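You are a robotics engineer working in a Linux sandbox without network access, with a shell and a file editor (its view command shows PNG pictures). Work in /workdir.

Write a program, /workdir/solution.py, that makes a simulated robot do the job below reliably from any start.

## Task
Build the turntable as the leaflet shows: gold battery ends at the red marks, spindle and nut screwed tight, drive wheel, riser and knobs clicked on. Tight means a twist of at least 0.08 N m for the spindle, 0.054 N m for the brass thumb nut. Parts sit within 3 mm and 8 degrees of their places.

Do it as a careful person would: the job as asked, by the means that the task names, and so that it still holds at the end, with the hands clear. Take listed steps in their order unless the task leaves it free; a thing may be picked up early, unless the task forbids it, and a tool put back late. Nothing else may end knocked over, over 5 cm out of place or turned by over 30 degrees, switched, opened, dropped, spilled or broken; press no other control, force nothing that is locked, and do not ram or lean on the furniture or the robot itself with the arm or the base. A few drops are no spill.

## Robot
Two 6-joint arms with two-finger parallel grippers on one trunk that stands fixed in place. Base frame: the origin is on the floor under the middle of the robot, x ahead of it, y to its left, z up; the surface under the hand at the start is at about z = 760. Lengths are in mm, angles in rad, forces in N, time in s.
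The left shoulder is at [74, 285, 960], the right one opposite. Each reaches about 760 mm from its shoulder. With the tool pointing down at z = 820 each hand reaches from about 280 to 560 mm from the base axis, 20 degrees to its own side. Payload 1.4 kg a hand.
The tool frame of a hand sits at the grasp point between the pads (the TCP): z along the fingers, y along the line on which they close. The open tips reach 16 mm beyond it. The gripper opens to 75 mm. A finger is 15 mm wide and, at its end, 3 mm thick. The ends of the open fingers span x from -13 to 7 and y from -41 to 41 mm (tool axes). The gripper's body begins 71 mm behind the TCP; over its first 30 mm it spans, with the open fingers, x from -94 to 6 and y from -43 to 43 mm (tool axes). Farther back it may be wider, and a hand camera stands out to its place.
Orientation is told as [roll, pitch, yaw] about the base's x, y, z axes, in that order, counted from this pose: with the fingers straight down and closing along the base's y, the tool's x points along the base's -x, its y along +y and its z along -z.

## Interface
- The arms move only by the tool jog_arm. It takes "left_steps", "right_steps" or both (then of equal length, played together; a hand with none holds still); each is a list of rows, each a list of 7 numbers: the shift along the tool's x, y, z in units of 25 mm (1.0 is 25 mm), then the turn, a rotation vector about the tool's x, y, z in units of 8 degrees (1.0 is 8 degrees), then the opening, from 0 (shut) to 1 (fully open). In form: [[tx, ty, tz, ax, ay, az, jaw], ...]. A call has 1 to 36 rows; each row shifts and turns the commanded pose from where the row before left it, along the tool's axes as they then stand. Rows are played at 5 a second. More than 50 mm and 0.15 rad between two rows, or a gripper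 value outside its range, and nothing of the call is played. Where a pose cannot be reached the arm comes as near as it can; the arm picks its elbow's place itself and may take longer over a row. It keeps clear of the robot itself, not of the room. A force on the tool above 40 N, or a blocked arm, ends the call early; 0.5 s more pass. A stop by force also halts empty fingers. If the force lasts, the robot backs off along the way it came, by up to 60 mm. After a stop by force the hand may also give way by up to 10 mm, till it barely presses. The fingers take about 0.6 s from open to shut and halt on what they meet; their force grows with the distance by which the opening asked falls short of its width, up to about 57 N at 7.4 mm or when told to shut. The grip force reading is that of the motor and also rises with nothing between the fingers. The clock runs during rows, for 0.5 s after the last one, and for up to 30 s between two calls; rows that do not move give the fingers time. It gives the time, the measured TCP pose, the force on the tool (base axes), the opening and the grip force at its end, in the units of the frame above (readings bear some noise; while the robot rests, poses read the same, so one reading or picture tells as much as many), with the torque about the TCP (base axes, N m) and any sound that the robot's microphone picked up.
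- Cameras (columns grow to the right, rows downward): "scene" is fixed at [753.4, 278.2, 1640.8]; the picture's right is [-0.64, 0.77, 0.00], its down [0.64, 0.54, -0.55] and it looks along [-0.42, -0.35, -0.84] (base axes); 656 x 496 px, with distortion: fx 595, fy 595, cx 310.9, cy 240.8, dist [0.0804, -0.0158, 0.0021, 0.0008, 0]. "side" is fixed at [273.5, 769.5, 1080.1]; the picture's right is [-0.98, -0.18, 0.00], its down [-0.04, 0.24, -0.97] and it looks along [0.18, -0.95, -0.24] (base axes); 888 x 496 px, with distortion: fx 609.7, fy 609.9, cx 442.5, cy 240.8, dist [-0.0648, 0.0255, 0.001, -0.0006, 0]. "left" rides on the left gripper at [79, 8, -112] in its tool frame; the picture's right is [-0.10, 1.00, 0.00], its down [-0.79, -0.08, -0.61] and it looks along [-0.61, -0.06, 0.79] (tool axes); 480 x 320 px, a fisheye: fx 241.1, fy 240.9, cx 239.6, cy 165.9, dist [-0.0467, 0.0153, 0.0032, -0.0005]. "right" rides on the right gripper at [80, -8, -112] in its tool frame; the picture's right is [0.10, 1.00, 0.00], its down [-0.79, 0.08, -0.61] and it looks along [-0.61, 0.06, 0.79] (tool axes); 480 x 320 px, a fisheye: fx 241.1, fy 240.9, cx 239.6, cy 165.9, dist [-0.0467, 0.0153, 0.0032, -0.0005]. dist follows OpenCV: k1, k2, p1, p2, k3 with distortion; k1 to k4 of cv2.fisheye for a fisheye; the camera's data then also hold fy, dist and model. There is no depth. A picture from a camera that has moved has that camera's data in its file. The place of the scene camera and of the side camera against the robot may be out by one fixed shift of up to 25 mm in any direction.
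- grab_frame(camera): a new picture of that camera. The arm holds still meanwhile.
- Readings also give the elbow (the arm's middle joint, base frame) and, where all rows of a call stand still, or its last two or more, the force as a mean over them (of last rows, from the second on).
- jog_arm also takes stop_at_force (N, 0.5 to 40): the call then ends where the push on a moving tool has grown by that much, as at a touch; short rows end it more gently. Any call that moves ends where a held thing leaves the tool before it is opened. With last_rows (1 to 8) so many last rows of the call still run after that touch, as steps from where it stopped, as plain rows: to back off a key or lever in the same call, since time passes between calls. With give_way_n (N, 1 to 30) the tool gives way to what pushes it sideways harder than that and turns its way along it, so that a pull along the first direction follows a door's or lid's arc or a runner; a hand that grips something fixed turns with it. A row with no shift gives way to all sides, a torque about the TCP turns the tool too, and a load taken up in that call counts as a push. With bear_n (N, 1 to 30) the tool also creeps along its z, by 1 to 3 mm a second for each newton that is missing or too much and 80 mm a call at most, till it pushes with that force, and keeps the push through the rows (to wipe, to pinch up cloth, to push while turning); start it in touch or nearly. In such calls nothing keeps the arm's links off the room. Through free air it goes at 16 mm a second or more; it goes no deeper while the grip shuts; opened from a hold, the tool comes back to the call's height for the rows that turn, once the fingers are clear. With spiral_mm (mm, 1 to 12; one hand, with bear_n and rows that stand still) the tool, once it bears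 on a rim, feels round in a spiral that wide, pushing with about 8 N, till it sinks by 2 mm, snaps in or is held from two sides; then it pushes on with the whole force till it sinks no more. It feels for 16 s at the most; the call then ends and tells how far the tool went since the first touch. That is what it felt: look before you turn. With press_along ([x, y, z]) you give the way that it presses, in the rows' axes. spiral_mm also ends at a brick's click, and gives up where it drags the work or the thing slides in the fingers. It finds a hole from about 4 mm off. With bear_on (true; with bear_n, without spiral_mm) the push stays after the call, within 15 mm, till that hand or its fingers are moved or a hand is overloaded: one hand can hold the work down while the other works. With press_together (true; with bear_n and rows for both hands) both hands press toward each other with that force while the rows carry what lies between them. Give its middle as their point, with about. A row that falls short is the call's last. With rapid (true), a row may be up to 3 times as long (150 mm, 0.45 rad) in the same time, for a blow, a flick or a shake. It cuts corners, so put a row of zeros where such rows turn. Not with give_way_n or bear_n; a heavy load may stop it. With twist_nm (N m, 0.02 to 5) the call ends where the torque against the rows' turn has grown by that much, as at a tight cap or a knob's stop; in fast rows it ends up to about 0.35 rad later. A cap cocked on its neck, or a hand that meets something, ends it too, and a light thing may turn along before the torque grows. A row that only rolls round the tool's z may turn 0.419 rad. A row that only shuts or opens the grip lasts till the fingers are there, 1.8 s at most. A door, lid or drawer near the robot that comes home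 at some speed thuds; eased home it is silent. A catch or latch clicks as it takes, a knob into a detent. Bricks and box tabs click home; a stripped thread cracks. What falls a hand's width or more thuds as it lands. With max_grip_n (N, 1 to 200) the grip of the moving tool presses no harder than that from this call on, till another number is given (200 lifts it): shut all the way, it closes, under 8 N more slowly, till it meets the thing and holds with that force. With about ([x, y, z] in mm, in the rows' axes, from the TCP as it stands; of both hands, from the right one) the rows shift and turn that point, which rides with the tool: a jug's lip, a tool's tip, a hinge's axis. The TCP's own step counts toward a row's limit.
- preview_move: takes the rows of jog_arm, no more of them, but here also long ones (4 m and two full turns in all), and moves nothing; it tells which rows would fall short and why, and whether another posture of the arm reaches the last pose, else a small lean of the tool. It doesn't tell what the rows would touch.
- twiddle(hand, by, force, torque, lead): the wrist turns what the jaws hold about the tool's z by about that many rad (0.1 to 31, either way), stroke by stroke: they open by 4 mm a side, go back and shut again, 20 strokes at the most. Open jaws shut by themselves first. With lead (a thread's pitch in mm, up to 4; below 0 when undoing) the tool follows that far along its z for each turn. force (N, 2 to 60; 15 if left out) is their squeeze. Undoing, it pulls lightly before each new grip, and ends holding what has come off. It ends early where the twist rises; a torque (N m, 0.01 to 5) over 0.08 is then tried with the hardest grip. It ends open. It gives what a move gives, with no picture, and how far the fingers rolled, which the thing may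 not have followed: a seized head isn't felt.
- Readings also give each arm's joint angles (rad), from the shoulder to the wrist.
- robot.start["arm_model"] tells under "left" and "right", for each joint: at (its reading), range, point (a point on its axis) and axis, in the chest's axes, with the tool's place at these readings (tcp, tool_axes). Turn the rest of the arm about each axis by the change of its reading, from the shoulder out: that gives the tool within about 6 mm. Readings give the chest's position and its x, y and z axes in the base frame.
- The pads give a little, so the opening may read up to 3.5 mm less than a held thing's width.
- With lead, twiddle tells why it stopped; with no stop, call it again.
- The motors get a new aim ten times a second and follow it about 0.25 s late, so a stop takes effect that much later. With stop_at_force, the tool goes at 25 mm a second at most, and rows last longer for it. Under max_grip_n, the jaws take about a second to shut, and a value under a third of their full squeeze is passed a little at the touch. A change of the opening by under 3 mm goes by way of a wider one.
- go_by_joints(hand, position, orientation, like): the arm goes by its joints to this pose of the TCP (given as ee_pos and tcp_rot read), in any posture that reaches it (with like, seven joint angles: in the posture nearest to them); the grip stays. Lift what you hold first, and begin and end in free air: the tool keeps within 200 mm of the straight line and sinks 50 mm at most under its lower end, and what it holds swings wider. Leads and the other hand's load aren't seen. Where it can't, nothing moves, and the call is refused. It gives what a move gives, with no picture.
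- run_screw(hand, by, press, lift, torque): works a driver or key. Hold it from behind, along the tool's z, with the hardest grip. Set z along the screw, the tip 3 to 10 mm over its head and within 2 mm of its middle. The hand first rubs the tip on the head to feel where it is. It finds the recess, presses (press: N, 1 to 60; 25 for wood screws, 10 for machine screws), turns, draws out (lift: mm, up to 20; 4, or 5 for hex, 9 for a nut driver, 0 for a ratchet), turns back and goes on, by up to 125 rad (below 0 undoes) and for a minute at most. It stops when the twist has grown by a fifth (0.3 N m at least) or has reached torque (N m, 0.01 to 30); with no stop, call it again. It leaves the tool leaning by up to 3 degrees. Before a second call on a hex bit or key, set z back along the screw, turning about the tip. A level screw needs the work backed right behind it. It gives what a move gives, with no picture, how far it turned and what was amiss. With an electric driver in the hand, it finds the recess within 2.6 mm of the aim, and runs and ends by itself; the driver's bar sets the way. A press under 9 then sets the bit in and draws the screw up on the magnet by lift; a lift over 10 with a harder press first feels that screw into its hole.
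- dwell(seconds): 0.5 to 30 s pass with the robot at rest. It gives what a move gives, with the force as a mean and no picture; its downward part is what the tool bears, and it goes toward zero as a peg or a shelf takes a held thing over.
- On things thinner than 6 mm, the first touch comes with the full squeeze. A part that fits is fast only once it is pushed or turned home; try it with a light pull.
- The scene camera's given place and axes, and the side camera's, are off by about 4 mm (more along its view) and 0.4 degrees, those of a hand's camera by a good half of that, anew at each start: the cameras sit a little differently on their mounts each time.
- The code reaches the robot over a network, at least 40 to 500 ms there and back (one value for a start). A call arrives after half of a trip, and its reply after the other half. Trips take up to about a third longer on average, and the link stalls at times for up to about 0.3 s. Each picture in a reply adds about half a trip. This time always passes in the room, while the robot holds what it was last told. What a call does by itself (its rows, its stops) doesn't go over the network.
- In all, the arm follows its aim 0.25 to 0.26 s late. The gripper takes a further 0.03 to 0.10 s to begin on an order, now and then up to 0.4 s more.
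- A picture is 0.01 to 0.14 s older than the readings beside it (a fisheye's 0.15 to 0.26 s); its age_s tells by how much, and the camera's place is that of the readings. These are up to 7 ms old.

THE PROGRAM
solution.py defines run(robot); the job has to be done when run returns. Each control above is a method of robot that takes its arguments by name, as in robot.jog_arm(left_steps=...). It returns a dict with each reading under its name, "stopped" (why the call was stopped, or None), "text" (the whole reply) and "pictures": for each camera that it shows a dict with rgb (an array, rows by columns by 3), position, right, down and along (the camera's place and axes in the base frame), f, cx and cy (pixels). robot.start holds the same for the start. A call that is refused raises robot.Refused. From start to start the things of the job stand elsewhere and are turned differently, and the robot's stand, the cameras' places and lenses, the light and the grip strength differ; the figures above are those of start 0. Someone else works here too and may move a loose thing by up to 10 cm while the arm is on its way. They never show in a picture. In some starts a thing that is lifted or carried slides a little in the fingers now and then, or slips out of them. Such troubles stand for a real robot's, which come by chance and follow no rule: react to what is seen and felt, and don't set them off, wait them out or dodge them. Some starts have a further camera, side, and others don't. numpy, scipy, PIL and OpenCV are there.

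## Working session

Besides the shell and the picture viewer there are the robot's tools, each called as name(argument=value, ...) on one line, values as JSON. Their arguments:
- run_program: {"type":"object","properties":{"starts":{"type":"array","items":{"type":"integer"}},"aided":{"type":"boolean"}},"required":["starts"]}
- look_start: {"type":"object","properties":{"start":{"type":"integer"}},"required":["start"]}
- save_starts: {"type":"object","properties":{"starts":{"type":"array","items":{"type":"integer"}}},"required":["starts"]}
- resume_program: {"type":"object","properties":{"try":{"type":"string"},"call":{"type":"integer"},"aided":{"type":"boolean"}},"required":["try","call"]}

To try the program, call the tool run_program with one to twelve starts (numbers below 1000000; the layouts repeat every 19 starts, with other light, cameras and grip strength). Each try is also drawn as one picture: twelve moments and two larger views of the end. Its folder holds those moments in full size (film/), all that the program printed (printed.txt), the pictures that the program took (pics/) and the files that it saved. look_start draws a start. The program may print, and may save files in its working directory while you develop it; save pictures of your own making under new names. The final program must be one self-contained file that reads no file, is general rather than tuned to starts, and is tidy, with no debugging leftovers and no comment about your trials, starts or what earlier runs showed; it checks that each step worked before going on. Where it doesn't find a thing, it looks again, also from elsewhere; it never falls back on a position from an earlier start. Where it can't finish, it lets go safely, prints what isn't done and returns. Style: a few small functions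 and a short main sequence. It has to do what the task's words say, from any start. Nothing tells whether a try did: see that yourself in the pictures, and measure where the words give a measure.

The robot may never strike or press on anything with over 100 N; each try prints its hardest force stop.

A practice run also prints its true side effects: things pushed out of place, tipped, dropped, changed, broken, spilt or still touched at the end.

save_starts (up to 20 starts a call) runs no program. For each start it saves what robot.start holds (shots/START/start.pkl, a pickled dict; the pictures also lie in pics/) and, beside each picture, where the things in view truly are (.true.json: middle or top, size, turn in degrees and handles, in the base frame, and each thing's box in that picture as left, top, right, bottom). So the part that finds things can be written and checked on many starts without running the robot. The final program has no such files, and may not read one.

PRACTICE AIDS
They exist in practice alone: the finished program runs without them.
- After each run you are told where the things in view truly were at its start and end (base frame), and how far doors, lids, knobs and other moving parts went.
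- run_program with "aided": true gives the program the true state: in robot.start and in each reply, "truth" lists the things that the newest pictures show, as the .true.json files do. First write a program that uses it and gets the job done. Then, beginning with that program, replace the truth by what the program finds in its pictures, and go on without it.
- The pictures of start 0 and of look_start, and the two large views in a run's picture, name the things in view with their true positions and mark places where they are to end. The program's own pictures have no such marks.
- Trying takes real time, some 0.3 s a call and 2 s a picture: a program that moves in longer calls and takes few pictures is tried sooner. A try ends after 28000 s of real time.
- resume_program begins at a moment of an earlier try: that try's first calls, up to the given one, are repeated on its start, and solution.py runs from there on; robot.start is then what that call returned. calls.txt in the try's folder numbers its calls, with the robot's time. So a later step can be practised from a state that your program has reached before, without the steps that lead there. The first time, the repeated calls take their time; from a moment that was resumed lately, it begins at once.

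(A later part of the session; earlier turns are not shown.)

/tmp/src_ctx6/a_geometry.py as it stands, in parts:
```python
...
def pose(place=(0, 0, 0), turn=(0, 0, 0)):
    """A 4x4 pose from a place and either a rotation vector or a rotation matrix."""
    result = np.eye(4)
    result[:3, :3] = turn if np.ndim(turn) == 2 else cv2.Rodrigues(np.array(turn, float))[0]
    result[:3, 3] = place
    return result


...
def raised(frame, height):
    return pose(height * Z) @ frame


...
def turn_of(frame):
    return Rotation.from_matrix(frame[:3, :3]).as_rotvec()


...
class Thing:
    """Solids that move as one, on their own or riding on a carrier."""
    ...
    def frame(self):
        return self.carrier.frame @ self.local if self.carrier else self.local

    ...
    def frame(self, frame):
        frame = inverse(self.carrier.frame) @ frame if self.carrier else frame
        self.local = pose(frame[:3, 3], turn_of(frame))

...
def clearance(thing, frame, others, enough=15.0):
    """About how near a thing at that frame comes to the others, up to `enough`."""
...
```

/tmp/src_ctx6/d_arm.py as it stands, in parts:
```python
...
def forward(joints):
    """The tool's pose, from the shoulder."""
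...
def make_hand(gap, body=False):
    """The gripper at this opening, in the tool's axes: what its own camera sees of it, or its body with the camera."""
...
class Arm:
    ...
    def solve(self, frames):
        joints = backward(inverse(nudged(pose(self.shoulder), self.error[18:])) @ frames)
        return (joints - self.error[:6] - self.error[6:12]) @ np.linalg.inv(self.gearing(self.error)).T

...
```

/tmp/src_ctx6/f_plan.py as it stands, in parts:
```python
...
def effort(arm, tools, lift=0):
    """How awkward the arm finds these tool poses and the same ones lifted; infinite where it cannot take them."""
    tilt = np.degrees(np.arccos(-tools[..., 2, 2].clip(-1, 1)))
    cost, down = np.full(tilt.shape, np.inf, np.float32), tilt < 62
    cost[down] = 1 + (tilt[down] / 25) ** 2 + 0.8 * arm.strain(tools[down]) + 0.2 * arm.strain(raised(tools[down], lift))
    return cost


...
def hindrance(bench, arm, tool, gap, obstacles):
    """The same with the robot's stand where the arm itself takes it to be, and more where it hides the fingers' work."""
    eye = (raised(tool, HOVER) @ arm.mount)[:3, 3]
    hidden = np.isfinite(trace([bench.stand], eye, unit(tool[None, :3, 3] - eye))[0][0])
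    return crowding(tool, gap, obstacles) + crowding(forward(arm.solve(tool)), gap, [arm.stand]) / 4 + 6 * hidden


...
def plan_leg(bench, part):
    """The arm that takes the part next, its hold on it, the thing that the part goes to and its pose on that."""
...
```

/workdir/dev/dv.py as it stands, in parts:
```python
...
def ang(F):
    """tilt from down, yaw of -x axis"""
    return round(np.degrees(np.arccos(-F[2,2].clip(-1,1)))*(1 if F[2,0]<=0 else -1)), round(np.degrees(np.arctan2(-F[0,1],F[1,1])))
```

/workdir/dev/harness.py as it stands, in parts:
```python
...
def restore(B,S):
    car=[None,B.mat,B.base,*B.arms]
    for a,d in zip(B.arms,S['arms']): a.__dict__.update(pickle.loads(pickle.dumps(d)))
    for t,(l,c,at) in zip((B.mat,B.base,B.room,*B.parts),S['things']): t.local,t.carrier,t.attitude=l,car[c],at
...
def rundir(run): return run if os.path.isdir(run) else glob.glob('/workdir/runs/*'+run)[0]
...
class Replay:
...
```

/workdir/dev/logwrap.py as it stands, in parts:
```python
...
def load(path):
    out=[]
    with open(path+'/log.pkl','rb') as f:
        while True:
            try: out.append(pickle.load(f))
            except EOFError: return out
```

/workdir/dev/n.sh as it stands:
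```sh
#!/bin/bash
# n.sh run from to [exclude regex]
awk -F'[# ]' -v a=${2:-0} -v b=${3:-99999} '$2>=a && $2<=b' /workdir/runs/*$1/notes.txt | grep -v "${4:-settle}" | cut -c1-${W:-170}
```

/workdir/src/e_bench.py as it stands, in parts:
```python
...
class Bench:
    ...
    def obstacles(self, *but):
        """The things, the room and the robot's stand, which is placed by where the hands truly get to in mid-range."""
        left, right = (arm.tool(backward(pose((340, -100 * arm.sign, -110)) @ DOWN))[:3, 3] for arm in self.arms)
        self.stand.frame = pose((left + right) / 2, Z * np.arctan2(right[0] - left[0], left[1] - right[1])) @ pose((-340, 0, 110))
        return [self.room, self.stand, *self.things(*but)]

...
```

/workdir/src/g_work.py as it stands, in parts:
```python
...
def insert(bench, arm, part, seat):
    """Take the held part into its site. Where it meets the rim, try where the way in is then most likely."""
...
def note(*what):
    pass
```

```bash
cd /workdir; W=120 dev/n.sh 021_start33 676 735 'settle\|look\|stops so'; W=120 dev/n.sh 021_start33 462 486 'settle\|stops so'
```

```text
#683   shut 22.40 21.00 [0.4,-1.,1.9,0.1,-0.4,-0.3]
#684 PROBE 0.27 [-0.,2.1,2.1,-0.5,0.1,-1.] 21.60 22.10 0.08
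#685   ! stopped in row 3 (left hand): the torque grew by the amount asked
#686 STROKE 87.63 [0.5,0.2,-0.9] [-0.1,0.,-0.,0.,0.,0.1]
#690   shut 22.40 26.20 [-0.3,-0.1,0.7,-0.,0.2,0.3]
#691 PROBE 0.22 [0.1,2.4,1.6,-0.1,0.6,-0.7] 21.60 21.20 0.04
#692   ! stopped in row 3 (left hand): the torque grew by the amount asked
#693 STROKE 87.75 [0.5,1.4,-1.1] [0.,0.,-0.1,0.,-0.,-0.]
#697   shut 22.40 20.90 [0.4,-1.5,1.9,-0.1,-0.1,-0.]
#698 PROBE 0.18 [-0.2,2.7,1.3,0.3,0.6,-0.3] 21.60 21.70 0.03
#699   ! stopped in row 3 (left hand): the torque grew by the amount asked
#700 STROKE 87.09 [0.5,-0.2,0.3] [-0.,0.,-0.,0.,0.,0.1]
#705   shut 22.40 27.00 [-0.9,-0.2,0.7,-0.1,0.3,0.2]
#706 PROBE 0.14 [-0.1,2.4,1.7,-0.1,0.7,-0.6] 21.60 21.10 0.05
#707   ! stopped in row 3 (left hand): the torque grew by the amount asked
#708 STROKE 87.84 [0.1,0.,0.2] [-0.1,0.1,-0.2,0.2,0.,0.1]
#713   shut 22.40 21.10 [0.1,-0.7,-0.2,0.,-0.,0.4]
#714 PROBE 0.09 [-0.1,2.5,1.5,-0.1,0.6,-0.9] 21.60 21.50 0.02
#715   ! stopped in row 3 (left hand): the torque grew by the amount asked
#716 STROKE 87.98 [-0.1,0.6,-0.7] [-0.1,0.,-0.,-0.,0.,0.1]
#723   shut 22.40 21.00 [-0.5,1.3,-1.2,-0.,0.3,0.1]
#724 PROBE 0.05 [0.2,2.2,1.6,-0.,0.3,-0.7] 21.60 21.80 0.07
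#725   ! stopped in row 3 (left hand): the torque grew by the amount asked
#726 STROKE 88.22 [0.7,1.2,-2.2] [-0.,-0.1,0.2,-0.1,0.1,0.1]
#730   shut 22.40 20.60 [0.9,0.3,1.,-0.2,-0.2,0.4]
#731 PROBE 0.01 [-0.2,2.2,2.1,-0.5,0.5,-0.9] 21.60 22.20 0.10
#732   ! stopped in row 3 (left hand): the torque grew by the amount asked
#733 STROKE 88.14 [0.8,0.6,0.3] [-0.1,0.,-0.,0.,0.,0.1]
#462   look l 0.80 1546 [-0.1,0.,-0.2,0.,0.,0.] base [-0.2,0.6,-0.1]
#463   shut 18.30 20.40 [1.3,-0.6,-1.,0.1,-0.1,0.4]
#464 PROBE 0.39 [-0.1,2.,1.6,-0.2,-1.9,-0.7] 18.00 26.40 0.03
#465   ! stopped in row 7 (left hand): the torque grew by the amount asked
#466 STROKE 42.61 [0.9,-0.6,0.2] [0.,0.,-0.,0.,0.,0.1]
#469   look l 0.78 1538 [-0.3,0.2,-0.2,-0.,0.1,0.] base [-0.1,0.3,0.]
#470   shut 20.50 21.20 [0.1,0.3,-3.,-0.1,-0.1,0.1]
#471 PROBE 0.23 [-0.3,1.9,1.3,0.2,-1.6,-1.1] 20.50 21.40 0.15
#472   ! stopped in row 5 (left hand): the torque grew by the amount asked
#473 STROKE 61.77 [0.7,0.2,-1.5] [0.,0.,0.1,-0.,0.,0.1]
#476   look l 0.79 1548 [0.2,0.1,0.,0.,-0.1,0.] base [-0.2,0.3,-0.1]
#477   shut 19.10 21.20 [0.3,-0.2,-0.7,-0.,-0.1,0.2]
#478 PROBE 0.13 [-0.4,1.7,2.,-0.8,-1.8,-2.2] 20.00 25.90 0.39
#478 STROKE 83.25 [1.6,0.3,-0.6] [-0.4,1.7,2.,-0.8,-1.8,-2.2]
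#481   look l 0.80 1549 [-0.,0.3,-0.1,0.,0.,0.1] base [-0.3,0.,-0.1]
#482   shut 19.10 21.10 [0.5,-0.2,-0.5,0.,0.1,0.2]
#483 PROBE 0.10 [-0.4,1.9,1.9,-0.8,-1.7,-2.3] 20.00 26.40 0.33
#486   look l 0.85 1578 [-0.,0.2,1.1,0.,-0.,-0.1] base [-0.3,-0.2,-0.2]
#486   spot spindle 0.81 0.81 172 [0.,0.2,0.]
#486 PLAN bearing 10 left (-5, -80) base (-5, -120) t=928
```

```bash
cd /workdir; W=130 dev/n.sh 021_start31 0 900 'settle\|look\|  spot\|inhand\|shut\|  press\|PROBE\|STROKE'
```

```text
#34 SEARCH riser 11 1.43 [-23.8,400.5,17.5] tilt 0  cpu 2.1
#34 SEARCH platter 11 1.30 [29.6,210.,21.8] tilt 0  cpu 1.2
#34 SEARCH wheel 11 1.15 [29.7,-208.7,13.8] tilt 0  cpu 0.9
#34 SEARCH motor 11 NONE 0.84 cpu 4.4
#34 SEARCH nut 11 1.33 [-165.9,292.,6.] tilt 0  cpu 1.8
#34 SEARCH spindle 11 0.92 [-23.2,-279.2,39.] tilt 0  cpu 3.8
#34 SEARCH knob 11 1.36 [-133.,-336.4,7.3] tilt 0  cpu 2.0
#34 SEARCH knob 11 1.05 [-165.4,-229.3,7.3] tilt 0  cpu 2.7
#34 SEARCH motor 11 0.84 [-156.6,-13.,12.5] tilt 0  cpu 4.9
#39 SEARCH motor 2 1.25 [-156.9,-13.9,12.5] tilt 0  cpu 2.4
#39 PLAN roller 0 left (11, 0) base (5, 45) t=94
#56 DIP roller 0 [0.,0.] [0.4,-0.8,-3.5]
#59 PRESSED [0.8,0.2,0.3]
#62 PLAN roller 1 left (11, 0) base (5, -45) t=124
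#82 DIP roller 0 [0.,0.] [-0.8,-0.8,-5.4]
#85 PRESSED [0.8,-0.9,0.6]
#88 PLAN roller 2 left (18, 0) base (15, -45) t=154
#106 DIP roller 0 [0.,0.] [-0.7,-1.4,-3.5]
#109 PRESSED [1.,-0.2,0.3]
#112 PLAN roller 3 right (15, 0) base (15, 45) t=183
#133 DIP roller 0 [0.,0.] [-0.1,-0.7,-4.1]
#136 PRESSED [1.4,-1.,0.3]
#139 PLAN battery 4 left (0, 0) mat (0, 45) t=218
#151 PLAN battery 4 left (0, -135) base (0, 0) t=250
#170 DIP battery 0 [0.,0.] [-0.9,1.,-5.7]
#173 PRESSED [0.5,0.,0.2]
#176 PLAN battery 5 left (0, 0) base (0, 0) t=284
#197 DIP battery 0 [0.,0.] [-0.3,-0.2,-5.1]
#200 PRESSED [1.7,-0.4,0.3]
#203 PLAN board 6 right (20, 0) base (20, 0) t=315
#230 DIP board 0 [0.,0.] [0.8,0.3,1.3]
#231   rub [1.6,-0.3,1.5]
#232   rub [0.3,-1.8,1.1]
#233   rub [1.3,-3.3,1.4]
#234   rub [6.7,-4.1,-7.3]
#243 DIP board 1 [-1.1,-0.4] [-1.2,0.2,-1.5]
#244   rub [-0.2,-0.2,-7.2]
#246 PRESSED [1.8,-1.2,0.7]
#249 PLAN motor 7 left (-10, 0) base (-10, 60) t=375
#268 DIP motor 0 [0.,0.] [0.9,0.4,0.7]
#269   rub [1.1,1.9,0.2]
#270   rub [1.1,1.7,0.3]
#271   rub [0.6,0.5,-0.1]
#272   rub [-0.9,-1.,-4.9]
#275 PRESSED [2.9,0.9,0.1]
#278 PLAN wheel 8 left (0, 40) base (0, -100) t=422
#300 DIP wheel 0 [0.,0.] [-0.4,-1.1,-1.6]
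#301   rub [-0.9,-2.6,-6.9]
#302   ! heard: snap
#304 PRESSED [0.3,0.,0.7]
#307 PLAN spindle 9 left (-5, 40) base (-5, 40) t=459
#331 DIP spindle 0 [0.,0.] [-0.,0.7,-3.2]
#333 swing 50 -150 8.00
#415 PLAN bearing 10 left (-5, 0) base (-5, 50) t=717
#433 DIP bearing 0 [0.,0.] [-0.7,-0.4,-5.2]
#438 PRESSED [1.6,-0.1,0.1]
#445 PLAN platter 11 left (0, 10) base (0, 30) t=758
#465 DIP platter 0 [0.,0.] [-1.1,0.4,-6.3]
#469 PRESSED [0.9,0.3,0.5]
#472 PLAN washer 12 left (-5, 10) base (-5, 50) t=790
#488 DIP washer 0 [0.,0.] [-0.,1.1,-5.8]
#492 PRESSED [1.,1.6,1.]
#495 PRESSED [0.7,1.3,0.9]
#498 PLAN nut 13 left (-15, 40) base (-15, 60) t=824
#505   NOSPOT nut 0.05 0.14 15 [0.,0.,0.]
#514 DIP nut 0 [0.,0.] [0.1,0.1,-1.7]
#515   rub [0.4,1.3,-1.9]
#516   rub [0.5,1.8,-1.8]
#517   rub [0.3,1.8,-1.8]
#518   rub [0.2,1.7,-1.8]
#527 DIP nut 1 [-0.8,-1.] [-0.3,-0.7,-1.9]
#529 swing 30 -170 8.00
#595   ! stopped in row 25 (left hand): the torque grew by the amount asked
#611 PLAN knob 14 left (5, 0) base (5, -10) t=1085
#620   SLID 0.62 0.90 66 [0.5,-0.1,0.6,-0.8,-4.8,-0.] 18.20
#627 DIP knob 0 [0.,0.] [-0.3,-0.6,-4.6]
#629   ! heard: snap
#630 PRESSED [0.1,-1.,0.4]
#633 PLAN knob 15 left (-15, 0) base (-15, -100) t=1115
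#634   ! left hand out of reach: row 14 (row 14: the arm would meet the robot's body; short by 17.0 mm and 0.017 rad)
#635   MISHAP in grasp left hand out of reach, approached as far as the arm can
#636 FIND knob t=1124
#640 SEARCH knob 2 1.09 [-165.5,-229.5,7.3] tilt 0  cpu 0.9
#643   ! left hand out of reach: row 10 (row 10: the arm would meet the robot's body; short by 9.0 mm and 0.122 rad)
#644   MISHAP in peer left hand out of reach, approached as far as the arm can
#644 SEARCH knob 1 1.03 [-165.5,-230.,7.3] tilt 0  cpu 0.4
#644 PLAN knob 15 left (-20, 10) base (-20, -100) t=1134
#645   ! left hand out of reach: row 1 (row 1: the arm would meet the robot's body; short by 8.0 mm and 0.07 rad)
#646   MISHAP in grasp left hand out of reach, approached as far as the arm can
#647 FIND knob t=1144
#652 SEARCH knob 2 1.08 [-165.8,-230.,7.3] tilt 0  cpu 1.2
#656 SEARCH knob 2 1.17 [-166.,-230.2,7.3] tilt 0  cpu 0.9
#656 PLAN knob 15 left (-20, 10) base (-20, -100) t=1166
#658   ! left hand out of reach: row 25 (row 25: the arm would meet the robot's body; short by 16.0 mm and 0.017 rad)
#659   MISHAP in grasp left hand out of reach, approached as far as the arm can
#660 FIND knob t=1187
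#664 SEARCH knob 2 1.08 [-165.3,-229.7,7.3] tilt 0  cpu 0.5
#669 SEARCH knob 2 1.14 [-166.3,-230.1,7.3] tilt 0  cpu 1.2
#669 PLAN knob 15 left (-25, 0) base (-25, -100) t=1208
#671   ! left hand out of reach: row 25 (row 25: the arm would meet the robot's body; short by 15.0 mm and 0.017 rad)
#672   MISHAP in grasp left hand out of reach, approached as far as the arm can
#673 FIND knob t=1230
#677 SEARCH knob 2 1.10 [-166.1,-228.8,7.3] tilt 0  cpu 0.9
#682 SEARCH knob 2 1.10 [-166.2,-230.5,7.3] tilt 0  cpu 1.2
#682 PLAN knob 15 right (0, 0) base (0, 160) t=1252
#697   SLID 0.84 1.08 65 [-0.3,0.1,-0.5,1.4,3.6,-0.] 18.20
#708 DIP knob 0 [0.,0.] [-0.3,0.2,-4.]
#710   ! right hand out of reach: row 2 (row 2: the arm would meet the robot's body; short by 13.0 mm and 0.035 rad) heard: snap
#711   MISHAP in press right hand out of reach, approached as far as the arm can
#713 FIND knob t=1296
#718 SEARCH knob 2 1.15 [-84.7,-23.5,41.3] tilt 0 ENTERED cpu 1.3
#723 SEARCH knob 2 1.10 [-84.7,-24.1,37.3] tilt 0 ENTERED cpu 1.8
#723 PLAN knob 15 left (-5, -80) base (-5, -70) t=1323
#736 PRESSED [1.3,-0.,0.5]
#738 PRESSED [1.1,-0.8,0.5]
#740 PRESSED [1.1,-3.,0.5]
#743 PLAN riser 16 left (0, 120) base (0, 30) t=1356
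#763 DIP riser 0 [0.,0.] [0.9,0.,-4.1]
#765   ! heard: snap
#766 PRESSED [1.2,-1.,0.6]
#774 END t=1406 cpu 168
```

```bash
cd /workdir/dev; cat > t70.py <<'EOF'
from harness import *
np.set_printoptions(precision=0,suppress=True,linewidth=200)
import glob
for run in sys.argv[1:] or ('021_start31','012_start12','005_start12','016_start12','016_start13'):
    L=load(rundir(run))
    class R: start=L[0][2]
    A={s:Arm(R,s) for s in('left','right')}; cmd={s:forward(a.joints) for s,a in A.items()}; rec=[]
    def cl(s,F,gap):
        body=make_hand(gap,True)
        return np.array([clearance(make_hand(gap),F,[A[s].stand],80)]+[clearance(Thing('x',[b]),F,[A[s].stand],80) for b in body.solids])
    for n,(name,k,r) in enumerate(L):
        if name=='go_by_joints':
            s=k['hand']; cmd[s]=pose(k['position']-A[s].shoulder,Rotation.from_euler('xyz',k['orientation']).as_matrix())@DOWN
        elif name=='jog_arm':
          for s in('left','right'):
            if s+'_steps' not in k: continue
            key=[x for x in r if 'out of reach' in x]; bad=int(r[key[0]].split()[1].strip(',')) if key else 99
            for i,row in enumerate(k[s+'_steps']):
                cmd[s]=cmd[s]@pose(np.array(row[:3])*25,np.radians(row[3:6])*8); gap=int(max(row[6]*75,r[s+'_finger_gap']))
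                if i+1==bad:
                    if 'body' in r[key[0]]:
                        A[s].note(r); print(run,n,s,'BAD',cmd[s][:3,3]+A[s].shoulder,ang(cmd[s]),gap,cl(s,cmd[s],gap),'got',cl(s,forward(A[s].joints),gap),r[key[0]][-32:],np.degrees(A[s].joints))
                    break
                if cmd[s][0,3]<260 and (i==len(k[s+'_steps'])-1 or i%4==0): rec.append((cl(s,cmd[s],gap),n,s,cmd[s][:3,3]+A[s].shoulder,ang(cmd[s])))
    for j in range(6):
        for x in sorted(rec,key=lambda x:x[0][j])[:1]: print(run,'ok min',j,*x)
EOF
python t70.py
```

```text
021_start31 634 left BAD [ 166. -102.  819.] (-13, -2) 31 [-4. 15. 23. 48. 66. 75.] got [ 8. 23. 32. 57. 75. 80.]  short by 17.0 mm and 0.017 rad) [-63.  41.  -3. -38. -12.  60.]
021_start31 643 left BAD [ 184. -120.  860.] (17, -33) 75 [-3. 43. 50. 79. 80. 62.] got [-1. 33. 40. 69. 77. 64.] ; short by 9.0 mm and 0.122 rad) [-71.  35.  -1. -46.   5.  45.]
021_start31 644 left BAD [ 183. -117.  853.] (14, -30) 31 [ 4. 38. 46. 75. 80. 64.] got [ 7. 34. 41. 70. 78. 64.] y; short by 8.0 mm and 0.07 rad) [-71.  35.  -2. -46.   5.  45.]
021_start31 657 left BAD [ 167. -102.  809.] (-18, 8) 31 [-5.  7. 13. 45. 52. 69.] got [12. 19. 27. 58. 64. 79.]  short by 16.0 mm and 0.017 rad) [-60.  43.  -2. -41. -17.  67.]
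021_start31 670 left BAD [ 167. -103.  807.] (-22, -2) 31 [-5. 15. 20. 49. 51. 71.] got [ 8. 25. 29. 59. 61. 73.]  short by 15.0 mm and 0.017 rad) [-60.  49. -11. -33. -21.  56.]
021_start31 709 right BAD [259. 113. 785.] (-5, 163) 18 [-9. -9. -3. 25. 67. 80.] got [ 3.  3. 13. 39. 72. 80.]  short by 13.0 mm and 0.035 rad) [ 70.  53. -23. -29.  -4.  92.]
021_start31 ok min 0 [-4. -4.  5. 31. 69. 80.] 709 right [265. 119. 798.] (-4, 163)
021_start31 ok min 1 [-4. -4.  5. 31. 69. 80.] 709 right [265. 119. 798.] (-4, 163)
021_start31 ok min 2 [-4. -4.  5. 31. 69. 80.] 709 right [265. 119. 798.] (-4, 163)
021_start31 ok min 3 [-4. -4.  5. 31. 69. 80.] 709 right [265. 119. 798.] (-4, 163)
021_start31 ok min 4 [15. 17. 15. 37. 24.  8.] 616 left [ 201. -210.  784.] (10, -2)
021_start31 ok min 5 [15. 17. 15. 37. 24.  8.] 616 left [ 201. -210.  784.] (10, -2)
012_start12 940 left BAD [ 162. -101.  815.] (-4, -3) 31 [-5. 11. 20. 48. 63. 57.] got [ 7. 21. 30. 59. 73. 68.]  short by 12.0 mm and 0.017 rad) [-67.  39.  -1. -42.  -4.  65.]
012_start12 ok min 0 [ 7.  7. 10. 47. 66. 80.] 142 left [271.  44. 791.] (8, -136)
012_start12 ok min 1 [ 7.  7. 10. 47. 66. 80.] 142 left [271.  44. 791.] (8, -136)
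012_start12 ok min 2 [ 7.  7. 10. 47. 66. 80.] 142 left [271.  44. 791.] (8, -136)
012_start12 ok min 3 [14. 16. 17. 42. 35. 31.] 292 left [182. 121. 782.] (-6, -2)
012_start12 ok min 4 [15. 20. 22. 46. 28. 20.] 688 left [163. 465. 773.] (-9, 77)
012_start12 ok min 5 [15. 20. 22. 46. 28. 20.] 688 left [163. 465. 773.] (-9, 77)
005_start12 101 right BAD [210. 160. 840.] (40, 70) 75 [-5. 15. 20. 48. 16.  1.] got [ 2. 16. 23. 54. 42. 27.] ; short by 3.0 mm and 0.035 rad) [ 71.  48. -19. -48.  -1.  -2.]
005_start12 ok min 0 [-5. 14. 20. 49. 20.  6.] 101 right [212. 165. 837.] (37, 70)
005_start12 ok min 1 [-5. 14. 20. 49. 20.  6.] 101 right [212. 165. 837.] (37, 70)
005_start12 ok min 2 [-5. 14. 20. 49. 20.  6.] 101 right [212. 165. 837.] (37, 70)
005_start12 ok min 3 [-5. 14. 20. 49. 20.  6.] 101 right [212. 165. 837.] (37, 70)
005_start12 ok min 4 [ 62.  73.  62.  55.  11. -11.] 36 left [300. 320. 840.] (45, 0)
005_start12 ok min 5 [ 62.  73.  62.  55.  11. -11.] 36 left [300. 320. 840.] (45, 0)
016_start12 ok min 0 [47. 80. 80. 80. 80. 69.] 26 right [ 253. -235.  892.] (-11, 32)
016_start12 ok min 1 [55. 56. 65. 80. 80. 80.] 3 left [296. 130. 883.] (-11, -121)
016_start12 ok min 2 [55. 56. 65. 80. 80. 80.] 3 left [296. 130. 883.] (-11, -121)
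016_start12 ok min 3 [80 80 80 80 80 80] 3 left [ 286.  415. 1022.] (-1, -4)
016_start12 ok min 4 [80 80 80 80 80 80] 3 left [ 286.  415. 1022.] (-1, -4)
016_start12 ok min 5 [77. 80. 80. 80. 80. 57.] 13 left [254. 427. 889.] (-5, 13)
016_start13 ok min 0 [47. 80. 80. 80. 80. 80.] 30 right [250.  16. 886.] (-11, -29)
016_start13 ok min 1 [52. 55. 65. 80. 80. 80.] 22 right [ 290. -106.  883.] (-11, 121)
016_start13 ok min 2 [52. 55. 65. 80. 80. 80.] 22 right [ 290. -106.  883.] (-11, 121)
016_start13 ok min 3 [80 80 80 80 80 80] 3 left [ 282.  414. 1021.] (-1, -4)
016_start13 ok min 4 [64. 80. 80. 80. 79. 43.] 15 left [259. 282. 886.] (-7, 17)
016_start13 ok min 5 [64. 80. 80. 80. 79. 43.] 15 left [259. 282. 886.] (-7, 17)
```

```bash
cd /workdir/dev; cat > /tmp/q.py <<'EOF'
import sys; sys.path.insert(0,'/workdir/dev')
from harness import *
np.set_printoptions(precision=1,suppress=True,linewidth=200)
R=Replay('021_start31'); R.t=0; B=R.B
st=[x for x in R.S if x[0]==633 and x[1]=='plan'][0]; restore(B,st[3]); p=B.parts[15]
arm,hold,target,seat=plan_leg(B,p)
ob=B.obstacles(p)
print(B.stand.frame[:3,3],np.degrees(turn_of(B.stand.frame)))
for h in (0,10,20,28,40):
    tool=raised(p.frame@hold,h); F=forward(arm.solve(tool))
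    print(h,tool[:3,3],F[:3,3]+arm.shoulder,ang(F),clearance(make_hand(31),F,[arm.stand],80),clearance(make_hand(31),F,[arm.stand],5),clearance(make_hand(31),tool,[B.stand],80),hindrance(B,arm,tool,31,ob))
for a in B.arms:
    tools=p.frame@p.holds; c=effort(a,tools,HOVER); c2=effort(a,B.base.frame@p.site@p.holds,HOVER)
    idx=np.dstack(np.unravel_index(np.argsort(c.ravel()),c.shape))[0][:150]
    out=sorted((c[i,j]+hindrance(B,a,tools[i,j],31,ob),float(c[i,j]),ang(tools[i,j]),float(c2[i].min())) for i,j in idx)[:4]
    print(a.side,np.degrees(a.error[:6]),a.error[18:21],out)
EOF
python /tmp/q.py
```

```text
#0 PLAN knob 15 left (-15, 0) base (-15, -100) t=0
[ 58.2   2.4 960. ] [ 0.   0.  -0.2]
0 [184.4 -81.3 781. ] [ 169.6 -101.4  785.8] (-13, -2) 1.2548003034594677 1.2548003034594677 16.799809858497653 0.5365456954893515
10 [184.4 -81.3 791. ] [ 169.6 -101.3  795.8] (-13, -2) 0.21077301767705592 0.21077301767705592 16.799809858497653 1.357205609378767
20 [184.4 -81.3 801. ] [ 169.7 -101.3  805.7] (-13, -2) 0.2932675676729275 0.2932675676729275 14.868134613947879 1.164580940986795
28 [184.4 -81.3 809. ] [ 169.8 -101.2  813.7] (-13, -2) 0.35975631642121186 0.35975631642121186 16.799809858497653 0.9232956876801048
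40 [184.4 -81.3 821. ] [ 169.9 -101.1  825.7] (-13, -2) 0.4601430430700617 0.4601430430700617 16.799809858497653 0.6612577561478303
left [ 0.5  0.1  0.2  6.2 -1.3  1.4] [22.7 -1.2 -6.8] [(np.float64(2.3848804847654748), 1.848334789276123, (-15, 0), 1.6561763286590576), (np.float64(2.5333618532311966), 2.1723175048828125, (-20, 0), 1.9281364679336548), (np.float64(3.5342758469267066), 2.0717382431030273, (-20, 10), 1.9281364679336548), (np.float64(inf), 1.476264238357544, (0, 10), 1.3662947416305542)]
right [-0.2  0.8 -0.3 -1.9 -0.4 -2.8] [-13.4  -2.4  -0.4] [(np.float64(1.7405180389627906), 1.6489429473876953, (-15, 0), 2.221844434738159), (np.float64(1.7536650354608985), 1.6620899438858032, (-15, -10), 2.221844434738159), (np.float64(1.7542046959146949), 1.6626296043395996, (-15, 10), 2.221844434738159), (np.float64(1.7898247641964586), 1.6968815326690674, (-15, -20), 2.221844434738159)]
```

```bash
cd /workdir; for r in 021_start31 021_start36 018_start45; do echo $r; grep 'PROBE\|STROKE\|swing\|stopped\|shut' runs/$r/notes.txt | awk '/PROBE/{on=($3<1.3)} /swing/{on=0; print} on' | cut -c1-110 | awk '/swing/{c=0} {c++} c<16'; done
```

```text
021_start31
#333 swing 50 -150 8.00
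#398 PROBE 1.24 [0.6,2.4,0.5,1.2,2.1,-0.5] 20.80 21.90 0.03
#399 STROKE -149.12 [0.4,2.5,-2.] [-0.5,-0.4,1.,-0.7,-1.7,-1.3]
#404   shut 18.50 21.80 [-0.8,-0.9,0.4,-0.1,0.2,-0.1]
#405 PROBE 0.55 [0.5,2.5,0.5,1.,2.4,-1.4] 18.50 20.80 0.18
#405 STROKE 42.49 [0.1,-0.,-0.6] [0.5,2.5,0.5,1.,2.4,-1.4]
#411   shut 19.10 21.80 [0.5,0.2,0.1,0.5,-0.3,0.]
#412 PROBE 0.52 [0.5,2.2,0.6,1.,2.2,-1.6] 18.50 21.10 0.13
#423   shut 21.10 22.00 [-0.2,1.3,-0.1,0.1,-0.,0.3]
#455   shut 38.90 22.60 [-1.3,-0.2,-1.9,-0.1,0.4,-0.]
#476   shut 18.80 21.30 [-0.1,-1.3,-1.1,0.,0.,-0.2]
#504   shut 21.80 21.30 [0.6,2.1,0.8,0.6,0.,-0.3]
#529 swing 30 -170 8.00
#594 PROBE 1.18 [0.4,2.3,0.5,1.,3.1,-0.6] 21.40 20.90 0.05
#595   ! stopped in row 25 (left hand): the torque grew by the amount asked
#596 STROKE -138.32 [0.2,2.,-2.] [-0.,0.,0.1,-0.,-0.,0.2]
#600   shut 22.40 21.10 [-0.6,-1.3,0.3,-0.1,-0.2,0.4]
#601 PROBE 0.59 [0.2,2.2,0.2,1.3,3.6,-1.5] 22.80 22.40 0.19
#601 STROKE 22.71 [-0.3,1.1,-3.1] [0.2,2.2,0.2,1.3,3.6,-1.5]
#607   shut 22.40 20.70 [0.3,0.4,-0.3,0.2,-0.1,0.]
#608 PROBE 0.57 [0.4,2.3,0.3,1.1,3.1,-1.6] 22.80 23.40 0.19
#616   shut 18.20 21.10 [-0.1,2.,-3.3,0.5,0.1,0.1]
#693   shut 18.20 20.90 [-0.2,0.6,-1.3,0.1,0.,-0.1]
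#733   shut 18.20 20.70 [0.6,1.4,-1.2,0.5,-0.1,0.1]
#751   shut 48.20 20.70 [0.2,0.9,0.9,0.4,-0.,-0.1]
021_start36
#303 swing 30 -170 7.54
#364 PROBE 0.72 [0.4,2.4,1.4,-0.,2.2,-0.4] 20.50 21.90 0.06
#365   ! stopped in row 26 (left hand): the torque grew by the amount asked
#366 STROKE -149.81 [-0.9,2.1,-0.7] [-0.1,-0.,0.1,-0.,-0.,0.2]
#370   shut 20.50 22.10 [-0.,-0.6,-0.,0.,0.,-0.]
#371 PROBE 0.09 [0.5,2.9,0.5,0.9,2.3,-1.5] 20.50 22.20 0.14
#371 STROKE 22.57 [0.1,0.1,-0.1] [0.5,2.9,0.5,0.9,2.3,-1.5]
#375   shut 20.10 21.40 [0.9,0.3,-0.5,0.2,-0.2,0.1]
#376 PROBE 0.07 [0.4,2.4,0.7,0.6,2.2,-2.5] 20.50 24.00 0.27
#387   shut 20.50 21.90 [-1.,-0.6,-0.2,-0.,0.3,-0.2]
#426   shut 39.10 21.90 [0.,0.,-1.3,0.2,0.1,-0.]
#445   shut 17.90 20.70 [-0.1,-0.3,-0.4,-0.1,0.1,-0.1]
#467   shut 22.00 21.70 [-1.7,-0.2,-2.3,-0.1,0.5,0.]
#483 swing 30 -170 6.87
#545 PROBE 0.74 [0.4,2.6,0.7,1.1,2.1,-0.4] 22.40 21.00 0.04
#546 STROKE -170.13 [-0.1,1.1,-2.2] [-0.5,0.2,0.5,-0.1,-1.1,-0.2]
#550   shut 23.20 21.90 [0.2,-0.4,-0.,0.,0.1,0.4]
#551 PROBE 0.04 [0.4,2.7,0.6,1.1,2.3,-0.5] 23.20 21.80 0.07
#552   ! stopped in row 26 (left hand): the torque grew by the amount asked
#553 STROKE -154.12 [-0.4,2.1,-2.] [-0.1,0.,-0.,0.1,-0.,-0.]
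#557   shut 23.20 21.50 [0.8,-0.1,0.2,-0.1,-0.1,0.4]
#558 PROBE -0.60 [0.4,2.7,0.7,0.9,2.3,-1.4] 23.20 22.20 0.15
#558 STROKE 22.58 [0.1,0.8,-0.8] [0.4,2.7,0.7,0.9,2.3,-1.4]
#562   shut 23.20 21.50 [0.4,-0.3,-0.1,0.1,-0.4,0.3]
#563 PROBE -0.62 [0.4,2.6,0.5,1.1,2.4,-1.6] 23.20 22.90 0.18
#575   shut 18.20 21.80 [-0.9,-0.8,0.5,-0.1,-0.4,-0.1]
#599   shut 18.20 22.80 [-1.3,0.3,-1.6,0.1,-0.,-0.1]
#622   shut 47.50 22.10 [-0.,0.,0.2,0.,-0.,0.]
018_start45
#603 swing 30 -170 7.86
#681 PROBE 1.02 [0.3,2.7,1.,0.3,2.3,-0.2] 20.80 22.50 0.05
#682   ! stopped in row 26 (left hand): the torque grew by the amount asked
#683 STROKE -151.36 [0.,0.9,-0.7] [-0.,-0.,0.1,0.1,-0.1,0.1]
#690   shut 20.50 22.60 [-2.2,-0.2,-0.3,0.2,0.4,-0.1]
#691 PROBE 0.39 [0.4,3.2,0.5,0.5,2.2,-1.8] 20.50 22.80 0.27
#691 STROKE 22.88 [-0.2,0.7,1.3] [0.4,3.2,0.5,0.5,2.2,-1.8]
#700   shut 19.70 22.30 [-0.5,0.8,-2.4,0.4,0.3,-0.1]
#701 PROBE 0.37 [0.5,2.7,0.7,0.5,2.,-2.5] 20.50 25.50 0.26
#713   shut 21.10 21.80 [0.5,0.1,0.2,0.1,-0.1,-0.]
#756   shut 39.20 23.70 [1.1,0.2,-0.8,0.,-0.2,0.1]
#781   shut 18.60 21.80 [-0.3,-0.3,0.2,-0.,0.1,-0.2]
#820   shut 19.20 22.00 [-1.2,-1.2,-0.1,-0.1,-0.1,-0.2]
#866   shut 23.00 21.30 [-0.6,0.9,-1.3,0.,0.3,0.1]
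#882 swing 20 -180 6.89
#959 PROBE 0.72 [0.5,3.2,0.5,0.8,2.4,-0.8] 21.90 21.50 0.07
#960 STROKE -179.78 [0.7,2.2,0.6] [-0.5,0.3,1.,-0.6,-1.7,-0.6]
#964   shut 23.20 22.90 [0.1,-0.4,-0.,0.,-0.1,-0.]
#965 PROBE 0.03 [0.4,2.9,0.5,1.2,2.5,-0.5] 23.00 22.10 0.02
#966   ! stopped in row 27 (left hand): the torque grew by the amount asked
#967 STROKE -158.20 [-0.4,3.9,-2.3] [-0.2,0.,0.1,0.1,-0.1,0.1]
#972   shut 21.90 22.50 [1.,-1.,1.4,0.1,-0.4,-0.1]
#973 PROBE -0.59 [0.1,3.,0.3,1.,2.7,-2.] 22.40 25.90 0.32
#973 STROKE 13.39 [0.6,1.5,-0.7] [0.1,3.,0.3,1.,2.7,-2.]
#977   shut 21.90 21.90 [1.2,-1.,-0.6,-0.1,-0.5,0.]
#978 PROBE -0.62 [0.4,2.6,0.6,0.7,2.5,-2.1] 22.40 25.20 0.29
#985   shut 18.10 22.20 [-0.5,-1.1,-0.2,-0.2,-0.1,-0.1]
#1015   shut 17.80 22.20 [-0.5,1.4,0.,0.2,0.1,0.1]
#1037   shut 47.50 23.20 [0.2,0.3,0.2,0.,-0.2,0.2]
```

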